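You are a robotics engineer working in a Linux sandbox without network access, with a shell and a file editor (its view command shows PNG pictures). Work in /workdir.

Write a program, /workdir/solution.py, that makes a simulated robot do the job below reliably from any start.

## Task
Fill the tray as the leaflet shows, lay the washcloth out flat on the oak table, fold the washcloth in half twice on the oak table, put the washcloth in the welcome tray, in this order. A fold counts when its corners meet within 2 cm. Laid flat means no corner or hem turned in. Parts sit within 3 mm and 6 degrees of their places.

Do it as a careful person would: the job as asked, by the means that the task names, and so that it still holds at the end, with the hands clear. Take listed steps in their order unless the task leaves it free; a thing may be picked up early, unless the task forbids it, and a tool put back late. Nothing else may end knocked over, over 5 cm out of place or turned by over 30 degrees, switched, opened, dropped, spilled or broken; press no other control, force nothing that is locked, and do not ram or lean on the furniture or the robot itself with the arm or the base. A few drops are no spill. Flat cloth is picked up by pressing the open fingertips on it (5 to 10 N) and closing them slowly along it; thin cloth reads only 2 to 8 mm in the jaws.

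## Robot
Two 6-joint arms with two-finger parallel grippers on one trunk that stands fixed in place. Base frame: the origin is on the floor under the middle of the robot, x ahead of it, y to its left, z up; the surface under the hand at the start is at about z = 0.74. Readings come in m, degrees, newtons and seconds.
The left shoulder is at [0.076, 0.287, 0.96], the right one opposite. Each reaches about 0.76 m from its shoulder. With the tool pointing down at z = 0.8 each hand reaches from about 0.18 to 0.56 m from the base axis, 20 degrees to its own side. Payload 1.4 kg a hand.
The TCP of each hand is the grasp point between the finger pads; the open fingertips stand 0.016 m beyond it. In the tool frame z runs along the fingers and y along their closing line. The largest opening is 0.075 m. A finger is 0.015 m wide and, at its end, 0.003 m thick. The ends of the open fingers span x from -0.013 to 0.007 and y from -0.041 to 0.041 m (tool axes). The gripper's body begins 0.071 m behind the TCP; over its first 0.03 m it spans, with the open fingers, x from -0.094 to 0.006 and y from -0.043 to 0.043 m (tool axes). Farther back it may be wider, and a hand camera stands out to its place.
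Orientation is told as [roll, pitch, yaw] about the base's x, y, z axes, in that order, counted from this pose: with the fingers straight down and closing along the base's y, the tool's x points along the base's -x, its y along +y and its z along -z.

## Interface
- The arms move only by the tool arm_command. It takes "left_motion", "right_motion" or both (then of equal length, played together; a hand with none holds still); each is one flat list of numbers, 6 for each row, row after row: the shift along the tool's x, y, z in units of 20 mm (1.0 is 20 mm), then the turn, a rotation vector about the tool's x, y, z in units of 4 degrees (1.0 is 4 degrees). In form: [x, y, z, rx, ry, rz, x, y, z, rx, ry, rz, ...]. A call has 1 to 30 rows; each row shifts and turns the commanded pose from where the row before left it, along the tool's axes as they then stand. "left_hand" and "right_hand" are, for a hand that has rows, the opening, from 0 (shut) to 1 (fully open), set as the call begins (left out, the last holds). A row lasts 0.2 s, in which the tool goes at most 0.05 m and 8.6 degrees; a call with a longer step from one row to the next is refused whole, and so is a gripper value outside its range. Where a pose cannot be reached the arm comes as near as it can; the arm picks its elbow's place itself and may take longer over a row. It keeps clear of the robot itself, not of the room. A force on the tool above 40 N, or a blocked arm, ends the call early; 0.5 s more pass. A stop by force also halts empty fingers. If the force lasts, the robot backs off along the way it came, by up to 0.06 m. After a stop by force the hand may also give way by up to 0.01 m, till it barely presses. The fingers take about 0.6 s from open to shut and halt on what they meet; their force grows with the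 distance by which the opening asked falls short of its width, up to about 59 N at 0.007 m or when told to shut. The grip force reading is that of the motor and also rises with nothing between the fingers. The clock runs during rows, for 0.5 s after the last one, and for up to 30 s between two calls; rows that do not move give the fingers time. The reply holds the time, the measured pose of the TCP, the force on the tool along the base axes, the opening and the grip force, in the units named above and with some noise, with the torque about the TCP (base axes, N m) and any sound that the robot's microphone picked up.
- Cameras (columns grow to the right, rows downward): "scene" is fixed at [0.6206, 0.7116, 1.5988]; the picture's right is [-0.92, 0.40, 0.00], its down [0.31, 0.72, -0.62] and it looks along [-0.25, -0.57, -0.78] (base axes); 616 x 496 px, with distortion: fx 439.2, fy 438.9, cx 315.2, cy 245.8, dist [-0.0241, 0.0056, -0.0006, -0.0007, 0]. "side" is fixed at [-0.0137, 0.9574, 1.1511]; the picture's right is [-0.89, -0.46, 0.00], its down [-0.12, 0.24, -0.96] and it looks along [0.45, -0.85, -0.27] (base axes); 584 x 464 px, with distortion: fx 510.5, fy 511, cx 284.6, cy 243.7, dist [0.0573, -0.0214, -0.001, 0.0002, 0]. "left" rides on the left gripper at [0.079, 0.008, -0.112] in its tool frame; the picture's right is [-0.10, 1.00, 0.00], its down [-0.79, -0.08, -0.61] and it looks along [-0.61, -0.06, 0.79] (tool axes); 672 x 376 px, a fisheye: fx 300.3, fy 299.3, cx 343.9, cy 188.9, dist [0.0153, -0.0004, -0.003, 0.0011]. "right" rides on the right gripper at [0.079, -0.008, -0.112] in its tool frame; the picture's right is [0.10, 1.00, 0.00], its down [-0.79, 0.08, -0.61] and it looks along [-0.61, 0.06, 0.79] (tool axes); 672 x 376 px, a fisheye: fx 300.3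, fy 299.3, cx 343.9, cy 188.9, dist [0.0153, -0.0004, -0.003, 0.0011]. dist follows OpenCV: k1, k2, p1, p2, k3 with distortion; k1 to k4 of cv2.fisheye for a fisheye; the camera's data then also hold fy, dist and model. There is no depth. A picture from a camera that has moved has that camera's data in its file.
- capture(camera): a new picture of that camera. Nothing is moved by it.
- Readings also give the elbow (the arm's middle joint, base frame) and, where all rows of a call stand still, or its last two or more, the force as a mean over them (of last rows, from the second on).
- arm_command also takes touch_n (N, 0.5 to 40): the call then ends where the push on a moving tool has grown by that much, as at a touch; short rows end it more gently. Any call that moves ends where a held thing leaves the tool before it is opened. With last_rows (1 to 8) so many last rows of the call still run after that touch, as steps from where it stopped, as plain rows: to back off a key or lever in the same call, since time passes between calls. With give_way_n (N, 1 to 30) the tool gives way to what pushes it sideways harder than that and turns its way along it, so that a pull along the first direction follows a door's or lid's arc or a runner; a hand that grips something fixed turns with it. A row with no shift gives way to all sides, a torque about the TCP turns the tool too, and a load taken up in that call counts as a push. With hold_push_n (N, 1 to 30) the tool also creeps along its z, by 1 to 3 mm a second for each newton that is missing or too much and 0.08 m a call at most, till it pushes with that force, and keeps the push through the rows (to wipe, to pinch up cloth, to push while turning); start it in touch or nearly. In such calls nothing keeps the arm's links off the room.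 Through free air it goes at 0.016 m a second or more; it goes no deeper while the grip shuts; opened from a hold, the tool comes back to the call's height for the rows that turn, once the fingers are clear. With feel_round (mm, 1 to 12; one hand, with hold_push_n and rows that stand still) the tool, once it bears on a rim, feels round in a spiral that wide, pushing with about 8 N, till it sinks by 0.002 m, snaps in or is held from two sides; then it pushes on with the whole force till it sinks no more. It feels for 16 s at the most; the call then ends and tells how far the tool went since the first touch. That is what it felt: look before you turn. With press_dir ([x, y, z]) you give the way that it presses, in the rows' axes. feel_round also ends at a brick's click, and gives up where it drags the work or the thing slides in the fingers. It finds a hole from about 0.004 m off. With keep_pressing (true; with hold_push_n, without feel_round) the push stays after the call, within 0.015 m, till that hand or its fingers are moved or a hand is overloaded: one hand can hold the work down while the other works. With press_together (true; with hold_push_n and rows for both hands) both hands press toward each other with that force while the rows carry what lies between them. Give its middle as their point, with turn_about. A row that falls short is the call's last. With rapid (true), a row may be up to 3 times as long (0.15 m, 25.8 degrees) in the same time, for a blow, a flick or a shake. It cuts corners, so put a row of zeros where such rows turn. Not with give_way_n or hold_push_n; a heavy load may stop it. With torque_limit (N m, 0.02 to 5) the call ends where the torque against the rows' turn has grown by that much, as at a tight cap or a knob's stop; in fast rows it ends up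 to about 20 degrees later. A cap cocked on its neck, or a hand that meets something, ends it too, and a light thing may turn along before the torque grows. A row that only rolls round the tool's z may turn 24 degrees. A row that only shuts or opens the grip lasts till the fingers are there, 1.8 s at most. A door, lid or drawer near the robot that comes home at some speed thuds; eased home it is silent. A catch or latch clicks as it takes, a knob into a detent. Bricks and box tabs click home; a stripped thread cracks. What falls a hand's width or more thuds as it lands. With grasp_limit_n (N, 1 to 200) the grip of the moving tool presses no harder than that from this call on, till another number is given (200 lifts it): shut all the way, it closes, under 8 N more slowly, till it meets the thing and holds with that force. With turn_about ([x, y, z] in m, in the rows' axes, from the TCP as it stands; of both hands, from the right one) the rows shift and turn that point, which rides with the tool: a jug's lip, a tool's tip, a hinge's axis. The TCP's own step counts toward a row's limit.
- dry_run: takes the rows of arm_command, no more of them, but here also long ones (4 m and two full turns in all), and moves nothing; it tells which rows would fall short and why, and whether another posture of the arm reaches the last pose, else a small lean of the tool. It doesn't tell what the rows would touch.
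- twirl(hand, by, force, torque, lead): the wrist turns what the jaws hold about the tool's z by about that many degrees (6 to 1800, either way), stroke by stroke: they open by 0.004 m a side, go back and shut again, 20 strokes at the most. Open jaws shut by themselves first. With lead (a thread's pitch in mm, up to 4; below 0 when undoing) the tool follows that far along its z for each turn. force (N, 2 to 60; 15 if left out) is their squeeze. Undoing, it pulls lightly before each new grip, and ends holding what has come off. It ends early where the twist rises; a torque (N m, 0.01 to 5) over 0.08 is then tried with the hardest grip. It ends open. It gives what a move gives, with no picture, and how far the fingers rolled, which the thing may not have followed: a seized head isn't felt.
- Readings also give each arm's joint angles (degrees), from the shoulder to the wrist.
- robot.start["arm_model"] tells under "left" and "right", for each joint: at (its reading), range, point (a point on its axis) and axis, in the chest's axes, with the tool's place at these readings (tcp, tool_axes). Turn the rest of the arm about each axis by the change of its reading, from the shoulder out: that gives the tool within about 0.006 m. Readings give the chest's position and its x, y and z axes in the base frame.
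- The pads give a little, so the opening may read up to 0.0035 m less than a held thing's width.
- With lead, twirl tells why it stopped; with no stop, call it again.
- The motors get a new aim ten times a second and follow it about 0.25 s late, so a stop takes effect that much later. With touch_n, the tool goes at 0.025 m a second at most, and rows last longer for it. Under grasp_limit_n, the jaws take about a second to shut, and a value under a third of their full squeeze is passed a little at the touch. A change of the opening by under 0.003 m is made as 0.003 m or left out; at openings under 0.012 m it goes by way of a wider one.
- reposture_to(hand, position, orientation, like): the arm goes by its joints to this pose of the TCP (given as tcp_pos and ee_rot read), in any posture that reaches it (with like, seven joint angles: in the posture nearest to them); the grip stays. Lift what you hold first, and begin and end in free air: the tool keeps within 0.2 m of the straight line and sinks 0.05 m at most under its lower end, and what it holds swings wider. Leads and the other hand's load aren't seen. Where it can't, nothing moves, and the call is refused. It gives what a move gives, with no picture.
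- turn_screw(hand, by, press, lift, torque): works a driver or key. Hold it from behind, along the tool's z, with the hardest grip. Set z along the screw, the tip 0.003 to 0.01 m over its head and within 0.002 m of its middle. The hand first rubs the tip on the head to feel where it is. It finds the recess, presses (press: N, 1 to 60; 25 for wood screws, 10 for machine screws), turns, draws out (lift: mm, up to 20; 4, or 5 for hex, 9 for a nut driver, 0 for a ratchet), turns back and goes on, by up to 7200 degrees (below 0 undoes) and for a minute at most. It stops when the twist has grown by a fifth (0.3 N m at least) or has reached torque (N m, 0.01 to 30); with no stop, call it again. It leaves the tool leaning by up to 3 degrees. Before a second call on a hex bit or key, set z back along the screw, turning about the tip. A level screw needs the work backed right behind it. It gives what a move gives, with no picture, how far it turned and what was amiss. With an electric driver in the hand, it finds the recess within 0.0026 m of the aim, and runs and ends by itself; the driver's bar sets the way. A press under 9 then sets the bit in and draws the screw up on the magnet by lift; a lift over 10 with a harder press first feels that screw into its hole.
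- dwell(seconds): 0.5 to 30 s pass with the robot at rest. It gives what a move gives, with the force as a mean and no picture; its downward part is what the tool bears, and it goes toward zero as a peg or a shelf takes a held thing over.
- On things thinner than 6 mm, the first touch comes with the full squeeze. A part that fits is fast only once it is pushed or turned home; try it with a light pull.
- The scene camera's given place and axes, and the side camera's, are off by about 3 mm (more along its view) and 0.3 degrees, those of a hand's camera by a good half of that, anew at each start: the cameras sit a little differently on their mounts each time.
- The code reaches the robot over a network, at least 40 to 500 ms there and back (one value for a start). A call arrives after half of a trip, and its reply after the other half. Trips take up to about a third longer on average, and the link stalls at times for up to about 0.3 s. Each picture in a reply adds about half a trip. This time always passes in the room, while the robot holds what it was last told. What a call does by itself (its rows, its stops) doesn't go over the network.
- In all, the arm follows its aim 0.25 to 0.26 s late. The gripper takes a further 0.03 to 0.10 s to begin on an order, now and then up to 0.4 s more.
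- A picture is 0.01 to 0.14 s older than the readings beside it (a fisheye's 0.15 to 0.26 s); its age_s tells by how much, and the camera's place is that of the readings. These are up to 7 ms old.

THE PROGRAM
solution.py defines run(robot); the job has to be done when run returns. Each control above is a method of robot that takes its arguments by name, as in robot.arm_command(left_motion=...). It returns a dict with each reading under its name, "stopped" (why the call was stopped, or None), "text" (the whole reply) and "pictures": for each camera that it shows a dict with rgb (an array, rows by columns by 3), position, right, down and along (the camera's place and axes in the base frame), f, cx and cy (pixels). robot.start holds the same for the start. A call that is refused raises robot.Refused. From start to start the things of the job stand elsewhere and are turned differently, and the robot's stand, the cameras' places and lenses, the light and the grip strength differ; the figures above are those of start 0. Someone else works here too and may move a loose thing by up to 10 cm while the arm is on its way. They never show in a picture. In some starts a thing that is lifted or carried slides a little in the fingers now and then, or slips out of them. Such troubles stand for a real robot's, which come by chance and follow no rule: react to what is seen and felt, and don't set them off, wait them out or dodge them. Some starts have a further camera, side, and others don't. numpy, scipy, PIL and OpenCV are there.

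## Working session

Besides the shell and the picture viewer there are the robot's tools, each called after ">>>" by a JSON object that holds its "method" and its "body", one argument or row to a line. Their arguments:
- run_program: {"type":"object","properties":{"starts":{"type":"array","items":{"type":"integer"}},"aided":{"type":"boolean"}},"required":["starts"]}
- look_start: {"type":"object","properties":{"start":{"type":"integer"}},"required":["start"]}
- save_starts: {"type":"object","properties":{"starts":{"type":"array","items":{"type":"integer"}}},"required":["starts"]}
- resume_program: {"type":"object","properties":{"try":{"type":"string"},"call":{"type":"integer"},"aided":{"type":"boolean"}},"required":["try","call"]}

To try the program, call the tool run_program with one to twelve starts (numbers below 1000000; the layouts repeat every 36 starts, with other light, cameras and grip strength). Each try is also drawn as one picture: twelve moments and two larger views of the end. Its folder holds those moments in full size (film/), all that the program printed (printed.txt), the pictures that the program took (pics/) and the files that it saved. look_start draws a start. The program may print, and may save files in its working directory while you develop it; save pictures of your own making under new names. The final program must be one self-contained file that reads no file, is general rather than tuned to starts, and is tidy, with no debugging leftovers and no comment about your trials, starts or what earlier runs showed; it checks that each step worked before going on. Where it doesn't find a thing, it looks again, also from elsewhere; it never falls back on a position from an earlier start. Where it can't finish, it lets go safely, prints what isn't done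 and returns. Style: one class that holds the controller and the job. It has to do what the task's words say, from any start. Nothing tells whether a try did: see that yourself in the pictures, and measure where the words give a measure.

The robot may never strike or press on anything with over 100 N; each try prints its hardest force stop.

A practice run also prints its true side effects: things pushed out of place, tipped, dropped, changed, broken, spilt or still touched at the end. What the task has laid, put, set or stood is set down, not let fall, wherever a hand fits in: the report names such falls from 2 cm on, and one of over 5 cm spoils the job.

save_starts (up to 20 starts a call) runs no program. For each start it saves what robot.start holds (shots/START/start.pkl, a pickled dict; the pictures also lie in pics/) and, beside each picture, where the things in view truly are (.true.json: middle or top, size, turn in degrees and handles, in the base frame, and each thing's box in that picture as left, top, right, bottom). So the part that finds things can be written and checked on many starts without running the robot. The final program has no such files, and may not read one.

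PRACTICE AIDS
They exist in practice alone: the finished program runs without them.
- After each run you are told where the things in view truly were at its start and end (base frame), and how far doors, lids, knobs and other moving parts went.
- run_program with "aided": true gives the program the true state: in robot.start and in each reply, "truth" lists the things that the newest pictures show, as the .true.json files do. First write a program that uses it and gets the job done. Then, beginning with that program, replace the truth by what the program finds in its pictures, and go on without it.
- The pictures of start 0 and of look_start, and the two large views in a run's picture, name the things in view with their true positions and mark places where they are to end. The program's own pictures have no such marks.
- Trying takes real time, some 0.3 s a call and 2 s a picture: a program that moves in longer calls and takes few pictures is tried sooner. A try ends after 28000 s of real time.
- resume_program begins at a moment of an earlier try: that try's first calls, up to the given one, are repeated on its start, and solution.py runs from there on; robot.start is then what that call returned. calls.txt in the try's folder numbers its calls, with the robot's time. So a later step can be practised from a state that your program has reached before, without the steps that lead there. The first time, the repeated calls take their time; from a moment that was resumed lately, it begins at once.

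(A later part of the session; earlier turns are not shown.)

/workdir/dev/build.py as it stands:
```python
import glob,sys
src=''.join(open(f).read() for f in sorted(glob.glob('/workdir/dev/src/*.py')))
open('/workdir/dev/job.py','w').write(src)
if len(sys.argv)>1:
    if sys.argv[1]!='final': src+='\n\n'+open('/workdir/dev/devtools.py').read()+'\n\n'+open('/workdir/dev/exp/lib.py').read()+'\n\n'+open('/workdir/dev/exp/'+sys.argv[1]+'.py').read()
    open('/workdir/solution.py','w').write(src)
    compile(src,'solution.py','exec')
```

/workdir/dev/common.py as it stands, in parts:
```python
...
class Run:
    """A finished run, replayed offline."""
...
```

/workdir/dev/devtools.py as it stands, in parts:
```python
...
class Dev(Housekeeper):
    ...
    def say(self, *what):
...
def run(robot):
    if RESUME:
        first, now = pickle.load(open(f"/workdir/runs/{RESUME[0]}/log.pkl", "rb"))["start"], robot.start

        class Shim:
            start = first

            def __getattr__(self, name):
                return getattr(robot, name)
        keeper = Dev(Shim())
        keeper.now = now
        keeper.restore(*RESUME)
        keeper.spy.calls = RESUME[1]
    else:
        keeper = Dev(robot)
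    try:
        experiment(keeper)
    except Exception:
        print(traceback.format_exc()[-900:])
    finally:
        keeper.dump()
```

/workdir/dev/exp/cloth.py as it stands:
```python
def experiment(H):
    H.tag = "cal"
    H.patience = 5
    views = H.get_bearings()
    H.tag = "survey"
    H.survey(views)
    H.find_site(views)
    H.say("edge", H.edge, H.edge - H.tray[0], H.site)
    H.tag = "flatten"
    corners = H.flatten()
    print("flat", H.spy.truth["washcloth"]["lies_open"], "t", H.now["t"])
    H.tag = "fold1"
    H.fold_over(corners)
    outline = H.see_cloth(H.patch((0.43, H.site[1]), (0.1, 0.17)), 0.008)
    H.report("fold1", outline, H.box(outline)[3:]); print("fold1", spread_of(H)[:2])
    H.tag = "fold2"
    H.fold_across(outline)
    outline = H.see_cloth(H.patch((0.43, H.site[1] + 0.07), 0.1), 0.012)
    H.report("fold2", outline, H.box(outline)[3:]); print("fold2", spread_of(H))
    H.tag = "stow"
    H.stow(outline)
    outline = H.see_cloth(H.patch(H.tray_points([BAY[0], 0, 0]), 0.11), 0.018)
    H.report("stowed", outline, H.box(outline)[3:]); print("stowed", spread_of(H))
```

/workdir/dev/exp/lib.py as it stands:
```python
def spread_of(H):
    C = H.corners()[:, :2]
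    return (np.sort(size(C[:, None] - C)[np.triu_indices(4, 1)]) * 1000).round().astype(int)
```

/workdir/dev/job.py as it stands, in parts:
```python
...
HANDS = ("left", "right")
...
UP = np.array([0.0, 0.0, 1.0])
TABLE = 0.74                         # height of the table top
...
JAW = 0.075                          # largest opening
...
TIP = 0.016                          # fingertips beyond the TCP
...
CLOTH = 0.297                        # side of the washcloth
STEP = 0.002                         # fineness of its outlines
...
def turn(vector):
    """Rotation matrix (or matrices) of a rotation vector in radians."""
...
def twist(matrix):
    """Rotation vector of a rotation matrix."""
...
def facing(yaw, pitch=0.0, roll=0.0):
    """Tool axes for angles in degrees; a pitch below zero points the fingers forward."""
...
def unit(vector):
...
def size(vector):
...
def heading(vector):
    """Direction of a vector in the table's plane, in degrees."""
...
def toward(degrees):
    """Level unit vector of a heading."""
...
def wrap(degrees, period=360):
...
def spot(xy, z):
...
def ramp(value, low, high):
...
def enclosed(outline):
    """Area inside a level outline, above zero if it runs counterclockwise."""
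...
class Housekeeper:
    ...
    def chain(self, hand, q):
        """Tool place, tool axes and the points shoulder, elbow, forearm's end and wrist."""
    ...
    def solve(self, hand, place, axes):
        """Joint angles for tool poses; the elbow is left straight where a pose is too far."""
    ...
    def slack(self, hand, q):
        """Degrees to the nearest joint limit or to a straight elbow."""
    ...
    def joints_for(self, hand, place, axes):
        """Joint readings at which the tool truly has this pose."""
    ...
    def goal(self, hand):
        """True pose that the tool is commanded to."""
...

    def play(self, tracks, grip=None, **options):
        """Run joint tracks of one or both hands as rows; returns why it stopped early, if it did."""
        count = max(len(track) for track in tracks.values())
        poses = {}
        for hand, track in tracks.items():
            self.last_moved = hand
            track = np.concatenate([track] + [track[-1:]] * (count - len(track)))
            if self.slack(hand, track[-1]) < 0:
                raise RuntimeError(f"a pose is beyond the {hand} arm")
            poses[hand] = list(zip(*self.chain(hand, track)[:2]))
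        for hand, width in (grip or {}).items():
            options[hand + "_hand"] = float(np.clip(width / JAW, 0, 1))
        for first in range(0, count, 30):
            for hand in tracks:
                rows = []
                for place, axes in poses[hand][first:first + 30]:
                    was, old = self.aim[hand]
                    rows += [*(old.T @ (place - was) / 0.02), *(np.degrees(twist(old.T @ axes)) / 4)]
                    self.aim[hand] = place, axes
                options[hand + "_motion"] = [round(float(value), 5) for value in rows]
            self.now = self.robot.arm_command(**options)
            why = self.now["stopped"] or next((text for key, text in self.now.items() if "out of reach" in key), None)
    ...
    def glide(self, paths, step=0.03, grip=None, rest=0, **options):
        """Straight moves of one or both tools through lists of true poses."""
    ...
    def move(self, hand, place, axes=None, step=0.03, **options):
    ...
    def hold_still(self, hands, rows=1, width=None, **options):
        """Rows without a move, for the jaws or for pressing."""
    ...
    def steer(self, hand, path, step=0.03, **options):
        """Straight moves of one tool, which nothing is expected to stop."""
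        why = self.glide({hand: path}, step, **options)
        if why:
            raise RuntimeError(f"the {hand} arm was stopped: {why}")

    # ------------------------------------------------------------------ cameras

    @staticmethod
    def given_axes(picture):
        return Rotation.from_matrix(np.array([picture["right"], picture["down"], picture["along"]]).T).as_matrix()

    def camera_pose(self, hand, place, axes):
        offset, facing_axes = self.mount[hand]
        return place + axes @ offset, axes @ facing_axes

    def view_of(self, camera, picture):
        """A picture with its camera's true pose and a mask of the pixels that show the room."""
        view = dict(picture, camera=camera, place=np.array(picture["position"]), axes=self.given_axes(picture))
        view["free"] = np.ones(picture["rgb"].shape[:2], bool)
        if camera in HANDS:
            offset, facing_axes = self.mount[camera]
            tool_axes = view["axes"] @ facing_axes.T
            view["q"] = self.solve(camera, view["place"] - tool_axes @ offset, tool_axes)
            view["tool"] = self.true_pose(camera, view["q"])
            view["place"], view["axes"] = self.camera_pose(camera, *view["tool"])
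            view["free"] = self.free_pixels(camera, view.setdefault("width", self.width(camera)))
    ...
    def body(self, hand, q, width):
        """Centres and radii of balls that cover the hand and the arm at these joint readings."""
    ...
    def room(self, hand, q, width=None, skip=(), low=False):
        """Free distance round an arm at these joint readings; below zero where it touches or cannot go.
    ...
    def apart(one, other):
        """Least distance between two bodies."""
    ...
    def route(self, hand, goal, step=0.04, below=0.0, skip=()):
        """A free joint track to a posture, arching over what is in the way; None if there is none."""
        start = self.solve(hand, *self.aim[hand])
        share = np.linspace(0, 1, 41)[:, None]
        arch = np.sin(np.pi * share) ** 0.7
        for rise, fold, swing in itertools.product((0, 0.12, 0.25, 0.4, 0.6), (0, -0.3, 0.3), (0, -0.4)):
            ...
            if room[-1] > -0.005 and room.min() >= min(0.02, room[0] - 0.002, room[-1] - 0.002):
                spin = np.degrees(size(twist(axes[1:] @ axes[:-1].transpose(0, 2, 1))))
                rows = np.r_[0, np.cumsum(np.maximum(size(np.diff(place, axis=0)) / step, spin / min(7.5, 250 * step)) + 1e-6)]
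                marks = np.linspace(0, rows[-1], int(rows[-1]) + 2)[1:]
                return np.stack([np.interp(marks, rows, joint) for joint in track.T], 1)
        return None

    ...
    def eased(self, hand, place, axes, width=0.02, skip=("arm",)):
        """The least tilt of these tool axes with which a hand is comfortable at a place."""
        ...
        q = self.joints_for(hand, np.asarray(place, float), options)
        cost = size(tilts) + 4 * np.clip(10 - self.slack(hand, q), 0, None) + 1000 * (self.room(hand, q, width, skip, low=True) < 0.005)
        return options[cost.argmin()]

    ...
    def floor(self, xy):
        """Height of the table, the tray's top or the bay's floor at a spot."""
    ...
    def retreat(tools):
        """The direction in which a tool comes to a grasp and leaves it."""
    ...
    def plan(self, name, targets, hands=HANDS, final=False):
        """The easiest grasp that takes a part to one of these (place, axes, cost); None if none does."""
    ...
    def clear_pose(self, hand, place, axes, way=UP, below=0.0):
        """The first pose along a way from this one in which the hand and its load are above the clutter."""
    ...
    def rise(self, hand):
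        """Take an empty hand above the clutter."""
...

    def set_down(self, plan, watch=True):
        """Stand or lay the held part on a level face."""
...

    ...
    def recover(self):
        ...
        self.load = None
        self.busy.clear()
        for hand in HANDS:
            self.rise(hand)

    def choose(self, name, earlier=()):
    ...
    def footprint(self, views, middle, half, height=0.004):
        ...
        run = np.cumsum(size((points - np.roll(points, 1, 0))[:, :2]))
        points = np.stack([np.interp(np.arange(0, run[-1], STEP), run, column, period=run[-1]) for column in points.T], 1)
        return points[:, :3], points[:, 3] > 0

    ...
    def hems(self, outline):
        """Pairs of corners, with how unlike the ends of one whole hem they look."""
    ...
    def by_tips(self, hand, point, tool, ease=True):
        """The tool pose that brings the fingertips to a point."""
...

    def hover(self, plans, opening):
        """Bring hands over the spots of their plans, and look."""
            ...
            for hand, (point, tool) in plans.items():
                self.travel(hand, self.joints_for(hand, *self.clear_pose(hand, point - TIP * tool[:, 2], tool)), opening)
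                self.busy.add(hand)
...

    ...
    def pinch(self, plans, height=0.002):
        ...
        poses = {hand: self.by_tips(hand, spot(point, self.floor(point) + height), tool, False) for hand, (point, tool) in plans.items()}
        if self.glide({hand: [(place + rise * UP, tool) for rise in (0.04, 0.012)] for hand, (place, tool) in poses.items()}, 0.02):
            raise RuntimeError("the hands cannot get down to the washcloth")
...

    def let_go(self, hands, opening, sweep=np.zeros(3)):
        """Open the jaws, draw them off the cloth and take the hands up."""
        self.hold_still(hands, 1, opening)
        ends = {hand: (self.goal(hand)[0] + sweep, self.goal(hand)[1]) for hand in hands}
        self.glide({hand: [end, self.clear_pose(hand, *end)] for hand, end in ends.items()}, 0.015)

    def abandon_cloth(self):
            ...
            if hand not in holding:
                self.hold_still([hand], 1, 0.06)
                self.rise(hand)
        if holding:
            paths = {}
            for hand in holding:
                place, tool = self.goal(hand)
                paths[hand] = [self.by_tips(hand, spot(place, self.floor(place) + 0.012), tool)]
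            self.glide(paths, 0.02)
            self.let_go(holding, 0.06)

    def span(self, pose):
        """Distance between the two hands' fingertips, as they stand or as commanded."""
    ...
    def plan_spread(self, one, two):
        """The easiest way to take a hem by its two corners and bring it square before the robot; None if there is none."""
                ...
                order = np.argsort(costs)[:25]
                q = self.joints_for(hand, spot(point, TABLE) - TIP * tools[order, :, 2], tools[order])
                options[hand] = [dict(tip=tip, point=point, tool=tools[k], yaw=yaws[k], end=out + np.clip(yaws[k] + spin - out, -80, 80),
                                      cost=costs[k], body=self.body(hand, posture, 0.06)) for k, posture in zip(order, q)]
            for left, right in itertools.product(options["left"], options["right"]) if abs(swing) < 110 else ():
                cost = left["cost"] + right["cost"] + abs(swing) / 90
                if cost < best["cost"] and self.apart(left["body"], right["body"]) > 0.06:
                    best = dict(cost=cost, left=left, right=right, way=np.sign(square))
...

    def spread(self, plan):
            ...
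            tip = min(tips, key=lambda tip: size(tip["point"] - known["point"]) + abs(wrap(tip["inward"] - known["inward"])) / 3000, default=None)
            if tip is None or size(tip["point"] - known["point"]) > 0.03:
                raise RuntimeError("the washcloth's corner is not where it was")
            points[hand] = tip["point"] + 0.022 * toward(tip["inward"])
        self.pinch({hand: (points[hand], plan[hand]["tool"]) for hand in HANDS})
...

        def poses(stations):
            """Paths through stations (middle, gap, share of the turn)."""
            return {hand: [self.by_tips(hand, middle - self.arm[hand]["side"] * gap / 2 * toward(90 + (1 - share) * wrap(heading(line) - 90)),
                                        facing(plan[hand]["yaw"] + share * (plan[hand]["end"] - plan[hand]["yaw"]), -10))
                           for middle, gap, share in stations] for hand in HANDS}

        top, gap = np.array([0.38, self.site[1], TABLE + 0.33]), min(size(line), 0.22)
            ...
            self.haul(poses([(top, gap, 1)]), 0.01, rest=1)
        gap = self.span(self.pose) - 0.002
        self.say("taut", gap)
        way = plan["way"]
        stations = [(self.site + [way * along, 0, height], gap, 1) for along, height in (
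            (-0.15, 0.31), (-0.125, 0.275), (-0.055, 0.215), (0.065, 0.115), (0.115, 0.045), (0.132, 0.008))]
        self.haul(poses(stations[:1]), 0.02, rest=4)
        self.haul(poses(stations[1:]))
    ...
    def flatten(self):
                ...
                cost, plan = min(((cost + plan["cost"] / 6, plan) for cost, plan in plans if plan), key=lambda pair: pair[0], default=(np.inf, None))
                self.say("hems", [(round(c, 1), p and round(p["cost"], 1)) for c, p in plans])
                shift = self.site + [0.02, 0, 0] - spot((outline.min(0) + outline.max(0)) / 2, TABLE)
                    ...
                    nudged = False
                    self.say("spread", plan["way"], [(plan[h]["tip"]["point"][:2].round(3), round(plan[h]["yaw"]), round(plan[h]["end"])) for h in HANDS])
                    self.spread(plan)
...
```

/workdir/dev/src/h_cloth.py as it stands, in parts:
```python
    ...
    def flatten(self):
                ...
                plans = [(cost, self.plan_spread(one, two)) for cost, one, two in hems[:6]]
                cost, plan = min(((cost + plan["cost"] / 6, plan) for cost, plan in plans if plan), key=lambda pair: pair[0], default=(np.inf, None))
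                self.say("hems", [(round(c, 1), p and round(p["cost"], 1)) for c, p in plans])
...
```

```bash
cd /workdir/dev; python3 - <<'E'
import re
def sub(f,a,b,n=1):
    s=open(f).read(); assert s.count(a)>=1,(f,a); open(f,'w').write(s.replace(a,b) if n==0 else s.replace(a,b,n))
f='src/b_arm.py'
sub(f,'''        count = max(len(track) for track in tracks.values())
        poses = {}
        for hand, track in tracks.items():
            self.last_moved = hand
            track = np.concatenate([track] + [track[-1:]] * (count - len(track)))
            if self.slack(hand, track[-1]) < 0:
                raise RuntimeError(f"a pose is beyond the {hand} arm")
            poses[hand] = list(zip(*self.chain(hand, track)[:2]))
        for hand, width in (grip or {}).items():
            options[hand + "_hand"] = float(np.clip(width / JAW, 0, 1))
        for first in range(0, count, 30):
''','''        count, strides, poses = max(len(track) for track in tracks.values()), [], {}
        tracks = {hand: np.vstack([self.solve(hand, *self.aim[hand]), track] + [track[-1]] * (count - len(track))) for hand, track in tracks.items()}
        for hand, track in tracks.items():
            self.last_moved = hand
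            if self.slack(hand, track[-1]) < 0:
                raise RuntimeError(f"a pose is beyond the {hand} arm")
            strides.append(self.strides(*self.chain(hand, track)[:2], 0.046, 8))
        marks = np.concatenate([k + np.linspace(0, 1, int(stride) + 2)[1:] for k, stride in enumerate(np.max(strides, 0))])
        for hand, track in tracks.items():
            poses[hand] = list(zip(*self.chain(hand, self.resample(marks, np.arange(count + 1), track))[:2]))
        for hand, width in (grip or {}).items():
            options[hand + "_hand"] = float(np.clip(width / JAW, 0, 1))
        for first in range(0, len(marks), 30):
''')
sub(f,'''    def play(self,''','''    @staticmethod
    def strides(places, axes, step, degrees):
        """How many rows of this length and turn it takes from each pose to the next."""
        spins = np.degrees(size(twist(axes[1:] @ axes[:-1].transpose(0, 2, 1))))
        return np.maximum(size(np.diff(places, axis=0)) / step, spins / degrees)

    @staticmethod
    def resample(marks, stations, track, **options):
        return np.stack([np.interp(marks, stations, column, **options) for column in track.T], 1)

    def play(self,''')
f='src/d_plan.py'
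sub(f,'''                spin = np.degrees(size(twist(axes[1:] @ axes[:-1].transpose(0, 2, 1))))
                rows = np.r_[0, np.cumsum(np.maximum(size(np.diff(place, axis=0)) / step, spin / min(7.5, 250 * step)) + 1e-6)]
                marks = np.linspace(0, rows[-1], int(rows[-1]) + 2)[1:]
                return np.stack([np.interp(marks, rows, joint) for joint in track.T], 1)
''','''                rows = np.r_[0, np.cumsum(self.strides(place, axes, step, min(7.5, 250 * step)) + 1e-6)]
                return self.resample(np.linspace(0, rows[-1], int(rows[-1]) + 2)[1:], rows, track)
''')
f='src/e_reach.py'
sub(f,'''        cost = size(tilts) + 4 * np.clip(10 - self.slack(hand, q), 0, None) + 1000 * (self.room(hand, q, width, skip, low=True) < 0.005)
''','''        room = self.room(hand, q, width, skip, low=True)
        cost = size(tilts) + 4 * np.clip(10 - self.slack(hand, q), 0, None) + 15 * ramp(room, 0.015, 0.005) + 1000 * (room < 0.005)
''')
f='src/g_parts.py'
sub(f,'''        self.busy.clear()
        for hand in HANDS:
            self.rise(hand)
''','''        self.busy.clear()
        self.withdraw()
''')
sub(f,'''    def set_down(self''','''    def withdraw(self, hands=HANDS):
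        """Take empty hands above the clutter, by way of a step aside if they are in each other's way."""
        for hand in hands:
            for _ in range(3):
                try:
                    self.rise(hand)
                    break
                except RuntimeError:
                    place, tool = self.goal(hand)
                    place = place + [0.015 * np.sign(0.4 - place[0]), -0.03 * self.arm[hand]["side"], 0.015]
                    self.move(hand, place, self.eased(hand, place, tool))

    def set_down(self''')
f='src/h_cloth.py'
sub(f,'''np.stack([np.interp(np.arange(0, run[-1], STEP), run, column, period=run[-1]) for column in points.T], 1)''','''self.resample(np.arange(0, run[-1], STEP), run, points, period=run[-1])''')
sub(f,'''    def hover(self''','''    def abreast(self, points, tools):
        """Tool poses that bring both hands' fingertips to points, leaning apart as far as the hands need."""
        hinge = np.cross(UP, unit(points["left"] - points["right"]))
        for lean in np.radians(range(0, 60, 8)):
            poses = {hand: self.by_tips(hand, points[hand], turn(-self.arm[hand]["side"] * lean * hinge) @ tools[hand]) for hand in HANDS}
            if self.apart(*(self.body(hand, self.joints_for(hand, *poses[hand]), 0.02) for hand in HANDS)) > 0.065:
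                break
        return poses

    def hover(self''')
sub(f,'''*self.clear_pose(hand, point - TIP * tool[:, 2], tool)), opening)''','''*self.clear_pose(hand, point - TIP * tool[:, 2], tool, self.retreat(tool))), opening)''')
sub(f,'''[(place + rise * UP, tool) for rise in (0.04, 0.012)]''','''[(place + 0.04 * self.retreat(tool), tool), (place + 0.012 * UP, tool)]''')
sub(f,'''        ends = {hand: (self.goal(hand)[0] + sweep, self.goal(hand)[1]) for hand in hands}
        self.glide({hand: [end, self.clear_pose(hand, *end)] for hand, end in ends.items()}, 0.015)
''','''        paths = {}
        for hand in hands:
            place, tool = self.goal(hand)
            end = self.by_tips(hand, place + TIP * tool[:, 2] + sweep, tool)
            paths[hand] = [end, self.clear_pose(hand, *end)]
        self.glide(paths, 0.015)
        self.withdraw(hands)
''')
sub(f,'''                self.hold_still([hand], 1, 0.06)
                self.rise(hand)
        if holding:
            paths = {}
            for hand in holding:
                place, tool = self.goal(hand)
                paths[hand] = [self.by_tips(hand, spot(place, self.floor(place) + 0.012), tool)]
            self.glide(paths, 0.02)
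            self.let_go(holding, 0.06)
''','''                self.hold_still([hand], 1, 0.06)
                self.withdraw([hand])
        if holding:
            points = {hand: spot(self.goal(hand)[0], self.floor(self.goal(hand)[0]) + 0.012) for hand in holding}
            tools = {hand: self.goal(hand)[1] for hand in holding}
            poses = self.abreast(points, tools) if len(holding) == 2 else {hand: self.by_tips(hand, points[hand], tools[hand]) for hand in holding}
            self.glide({hand: [pose] for hand, pose in poses.items()}, 0.02)
            self.let_go(holding, 0.06)
''')
sub(f,'''                cost = left["cost"] + right["cost"] + abs(swing) / 90
                if cost < best["cost"] and self.apart(left["body"], right["body"]) > 0.06:''','''                cost = left["cost"] + right["cost"] + abs(swing) / 90 + 3 * (square > 0)
                if cost < best["cost"] and self.apart(left["body"], right["body"]).min() > 0.065:''')
sub(f,'''                q = self.joints_for(hand, spot(point, TABLE) - TIP * tools[order, :, 2], tools[order])
''','''                places = spot(point, TABLE) - TIP * tools[order, :, 2]
                q = np.stack([self.joints_for(hand, places + far * self.retreat(tools[order]), tools[order]) for far in (0, 0.1)], 1)
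''')
sub(f,'''            if tip is None or size(tip["point"] - known["point"]) > 0.03:
                raise RuntimeError("the washcloth's corner is not where it was")
''','''            if tip is None or size(tip["point"] - known["point"]) > 0.03:
                raise RuntimeError("the washcloth's corner is not where it was")
''')
sub(f,'''            return {hand: [self.by_tips(hand, middle - self.arm[hand]["side"] * gap / 2 * toward(90 + (1 - share) * wrap(heading(line) - 90)),
                                        facing(plan[hand]["yaw"] + share * (plan[hand]["end"] - plan[hand]["yaw"]), -10))
                           for middle, gap, share in stations] for hand in HANDS}
''','''            path = [self.abreast(
                {hand: middle - self.arm[hand]["side"] * gap / 2 * toward(90 + (1 - share) * wrap(heading(line) - 90)) for hand in HANDS},
                {hand: facing(plan[hand]["yaw"] + share * (plan[hand]["end"] - plan[hand]["yaw"]), -10) for hand in HANDS})
                for middle, gap, share in stations]
            return {hand: [station[hand] for station in path] for hand in HANDS}
''')
sub(f,'''        gap = self.span(self.pose) - 0.002
''','''        gap = self.span(self.pose) + 0.003
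''')
sub(f,'''        stations = [(self.site + [way * along, 0, height], gap, 1) for along, height in (
            (-0.15, 0.31), (-0.125, 0.275), (-0.055, 0.215), (0.065, 0.115), (0.115, 0.045), (0.132, 0.008))]
''','''        run = 0.357 if way < 0 else min(0.357, self.site[0] - 0.07)
        stations = [(self.site + [way * (0.132 - share * run), 0, height], gap, 1) for share, height in (
            (1, 0.31), (0.93, 0.275), (0.735, 0.215), (0.37, 0.115), (0.09, 0.04), (0, 0.008))]
''')
sub(f,'''self.say("hems", [(round(c, 1), p and round(p["cost"], 1)) for c, p in plans])''','''self.say("hems", " ".join(f"{c:.1f}/{p['cost'] if p else 99:.1f}" for c, p in plans))''')
sub(f,'''[(plan[h]["tip"]["point"][:2].round(3), round(plan[h]["yaw"]), round(plan[h]["end"])) for h in HANDS])''','''*[np.r_[plan[h]["tip"]["point"][:2] * 1000, plan[h]["yaw"], plan[h]["end"]].round() for h in HANDS])''')
E
python3 build.py cloth; cat > t43.py <<'E'
# offline: replay plan_spread and its paths without a robot
import sys,time
from common import *
import job as jb
from job import *
for name in sys.argv[1:]:
    R=Run(name); H=R.H
    for e in R.log:
        if e.get('report')!='seen': continue
        H.__dict__.update(e['mind']); H.flaw=e['flaw']; H.now=[x for x in R.log if x['n']<=e['n'] and 'left_tcp_pos' in x.get('reply',{})][-1]['reply']
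        t=time.time(); hems=H.hems(e['outline']); plans=[(c,H.plan_spread(a,b)) for c,a,b in hems[:6]]
        C=e['corners']
        def ident(tip):
            d=size((C-tip['point'])[:,:2]); return str(d.argmin()) if d.min()<.02 else '-'
        print(name[4:],e['n'],'  '.join(f"{ident(a)}{ident(b)}:{c:.1f}/{p['cost'] if p else 99:.1f}{'' if not p else '+' if p['way']>0 else '-'}" for (c,p),(_,a,b) in zip(plans,hems)),f'{time.time()-t:.1f}s')
E
python3 t43.py 022_start{0,1,2,4,7,8,9,12,17,19,28,34}
```

```text
start0 42 32:1.7/1.8-  2-:3.5/3.7+  2-:4.9/3.2+  -3:6.4/3.9-  2-:7.1/3.9+  -3:7.3/8.5- 1.1s
start0 66 32:1.7/2.3-  1-:2.4/3.6+  -3:2.8/4.5-  21:3.0/2.6-  13:9.9/5.9+  31:10.0/1.2- 0.7s
start0 89 10:1.5/3.4+  21:2.7/3.1-  03:3.0/4.5-  32:4.2/1.7-  13:10.2/6.0+  20:10.4/5.3+ 0.7s
start0 113 32:0.6/0.1-  10:1.4/4.2+  03:1.7/6.9-  21:2.6/3.7-  2-:3.9/2.7-  -0:4.9/4.1+ 0.6s
start0 136 10:0.7/3.5+  03:0.7/4.3-  32:1.6/2.0-  21:2.7/2.4-  -1:5.5/3.5-  3-:6.2/0.9- 0.7s
start1 46 2-:3.5/5.3+  -2:3.9/6.4-  2-:4.8/3.9+  20:5.7/5.6+  02:7.8/4.5-  --:8.0/99.0 0.6s
start1 70 12:1.3/3.5-  01:1.8/2.0-  2-:4.5/6.7+  -1:4.8/4.0-  20:6.4/7.1+  02:9.7/4.2- 0.3s
start1 85 12:1.2/3.5-  01:1.5/1.9-  2-:4.6/6.6+  -1:5.0/4.2-  20:6.0/7.0+  02:9.6/4.1- 0.3s
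start1 110 30:0.7/5.9-  23:0.9/5.2+  01:1.1/0.0-  12:1.2/3.8-  02:8.8/1.6-  13:9.0/5.1+ 0.5s
start1 132 23:1.1/4.1+  01:1.3/0.1-  30:2.4/6.0-  12:2.7/3.5-  3-:3.7/9.1-  -1:6.5/0.2- 0.6s
start2 43 32:1.8/4.6-  2-:3.8/5.7+  2-:4.6/4.4+  -3:5.7/3.9-  -3:7.0/3.4-  2-:9.1/6.9+ 0.9s
start2 67 32:1.6/9.8-  21:1.6/9.7+  1-:2.3/3.5+  -3:3.3/3.1-  -2:9.9/9.5-  31:10.2/1.9- 0.7s
start2 95 21:0.7/7.2-  1-:2.1/4.4+  32:2.5/2.0-  -3:4.5/6.8+  -2:8.3/3.0-  2-:10.4/7.4+ 0.7s
start4 42 32:1.8/99.0  2-:3.1/3.7+  2-:5.4/3.2+  -3:6.8/6.5-  -3:6.8/3.7-  -2:11.2/0.7- 0.7s
start4 58 32:1.9/2.7-  20:4.5/4.6+  03:4.7/2.4-  2-:5.3/3.9+  2-:5.6/4.8+  -3:6.0/5.7- 0.7s
start4 79 10:1.1/3.4+  32:2.0/1.4-  21:4.1/99.0  03:4.2/4.3-  3-:5.6/1.3-  0-:6.4/99.0 0.7s
start4 104 32:0.6/0.1-  03:1.2/7.3-  21:1.7/7.5+  10:2.7/4.1+  02:9.4/2.0-  20:9.6/4.7+ 0.6s
start4 129 32:0.7/1.9-  03:0.8/5.7-  10:1.0/4.6+  21:2.8/3.1-  31:8.9/2.6-  20:9.2/5.1+ 0.8s
start7 42 32:4.3/99.0  3-:5.0/99.0  3-:5.2/99.0  --:5.8/5.4+  -2:5.9/5.4-  2-:6.1/4.6+ 1.0s
start7 57 32:3.8/99.0  --:3.9/1.4-  -3:4.1/2.2-  --:4.8/5.8+  3-:5.1/99.0  2-:5.8/7.2+ 0.8s
start7 69 32:3.7/7.0-  -3:4.2/2.3-  --:4.3/1.6-  --:4.7/5.7+  3-:5.0/99.0  -3:5.3/4.5- 0.8s
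start7 91 3-:2.2/99.0  --:4.1/99.0  --:4.3/6.0+  --:4.8/4.6+  --:5.0/99.0  --:5.3/2.6- 1.0s
start7 114 10:2.1/5.9+  3-:2.7/0.8-  -1:2.8/5.8-  03:4.1/6.7+  -0:4.4/3.3+  --:4.6/99.0 0.8s
start8 43 3-:3.2/3.4-  --:3.2/4.7+  --:5.6/4.1+  -3:5.9/3.6-  -3:6.6/99.0  --:12.1/0.5- 0.8s
start8 72 12:1.8/1.6-  01:2.3/0.7-  20:5.2/4.3+  02:9.9/1.3-  10:14.3/4.8+  21:15.8/6.1+ 0.5s
start8 92 1-:1.4/4.1+  -2:2.0/1.7-  --:2.6/3.7-  21:3.5/3.5-  -2:9.2/1.3-  -1:9.4/0.9- 0.7s
start8 114 21:0.9/2.8-  1-:1.4/3.9+  -2:2.8/0.4-  --:3.5/5.5-  2-:10.0/5.2+  -2:10.2/1.4- 0.6s
start8 136 21:0.7/2.2-  32:1.1/0.6-  1-:2.2/3.4+  -3:2.6/7.2+  -2:9.3/1.7-  13:9.7/5.2+ 0.7s
start9 42 32:2.7/4.9-  2-:4.2/4.6+  -3:5.1/99.0  -3:5.6/99.0  2-:5.9/3.4+  -2:8.9/2.5- 0.8s
start12 45 32:2.3/7.4-  2-:3.3/5.9+  -3:5.4/3.9-  -3:5.5/5.6-  2-:5.5/5.1+  -2:8.7/6.9- 0.5s
start17 44 32:1.6/5.1-  2-:2.8/4.7+  -3:4.8/2.3-  2-:5.2/3.5+  -3:6.3/4.0-  -2:9.4/2.0- 0.8s
start17 66 10:1.0/3.6+  03:2.1/4.5-  32:2.1/2.1-  3-:3.5/1.7-  21:3.7/3.4-  -1:5.9/5.1+ 0.7s
start17 90 32:0.9/0.3-  10:1.1/5.3+  21:1.2/5.1-  03:1.3/4.3-  31:9.0/3.5-  02:9.6/1.5- 0.6s
start19 43 -2:3.5/3.6-  2-:3.6/5.2+  2-:3.7/4.5+  32:4.3/2.9-  --:5.9/5.6+  2-:6.6/4.2+ 0.8s
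start19 57 -2:3.4/3.3-  32:3.9/2.8-  2-:4.0/4.5+  2-:4.7/5.2+  --:6.8/6.1+  --:6.9/99.0 1.0s
start19 80 -2:1.9/0.8-  1-:3.0/4.2+  --:4.4/7.3-  21:5.7/5.3+  --:6.2/1.3-  1-:7.7/5.9+ 1.0s
start19 103 10:1.3/4.9+  32:1.6/1.8-  03:1.9/99.0  21:2.8/4.5-  20:8.7/4.8+  31:9.0/3.4- 0.6s
start19 125 32:0.4/0.1-  03:0.9/7.1-  10:1.8/4.8+  21:2.8/7.0-  20:8.9/4.6+  02:9.4/1.7- 0.6s
start28 46 32:2.0/3.8-  2-:3.2/4.9+  2-:4.9/3.4+  -3:7.2/99.0  -3:7.4/99.0  -2:11.0/2.2- 0.7s
start28 72 21:1.3/3.9-  32:1.4/0.1-  -0:3.8/7.4+  03:4.5/7.4+  10:6.8/5.3+  2-:7.1/5.5- 0.5s
start28 95 10:1.1/4.4+  32:1.3/0.0-  21:1.9/4.3-  03:2.2/5.1-  20:9.0/4.9+  31:9.3/1.1- 0.6s
start28 120 -2:1.3/0.1-  0-:1.7/7.5-  10:1.9/7.2+  21:3.3/5.7-  1-:8.6/8.3+  02:9.3/2.3- 0.4s
start28 144 10:0.7/5.6+  21:1.4/6.1-  -2:2.1/0.1-  0-:3.9/3.4-  1-:8.9/7.5+  20:9.4/4.8+ 0.5s
start34 44 -2:3.3/3.2-  2-:4.0/4.1+  32:4.9/2.4-  2-:5.1/4.9+  2-:7.0/3.2+  --:7.3/99.0 1.1s
start34 67 10:1.2/4.0+  21:1.2/8.5+  0-:3.1/3.4-  -2:3.6/1.9-  1-:7.6/5.9+  02:7.9/0.9- 1.1s
start34 90 10:0.6/5.0+  32:1.3/0.1-  21:1.4/4.9-  03:1.5/4.3-  31:9.4/1.6-  20:9.4/4.9+ 0.9s
```

```bash
cd /workdir/dev; python3 - <<'E'
def sub(f,a,b,n=1):
    s=open(f).read(); assert s.count(a)>=1,(f,a); open(f,'w').write(s.replace(a,b) if n==0 else s.replace(a,b,n))
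f='src/h_cloth.py'
sub(f,'''cost, plan = min(((cost + plan["cost"] / 6, plan) for cost, plan in plans if plan), key=lambda pair: pair[0], default=(np.inf, None))''',
'''weight = 0.4 * enclosed(outline) / CLOTH ** 2
                _, plan = min(((cost + weight * plan["cost"], plan) for cost, plan in plans if plan), key=lambda pair: pair[0], default=(0, None))''')
sub('exp/cloth.py','H.patience = 5','H.patience = 6')
sub('devtools.py','print(traceback.format_exc()[-900:])','print("\\n".join(l for l in traceback.format_exc().splitlines() if not l.startswith("    "))[-500:])')
E
python3 build.py cloth
```

```text
(no output)
```

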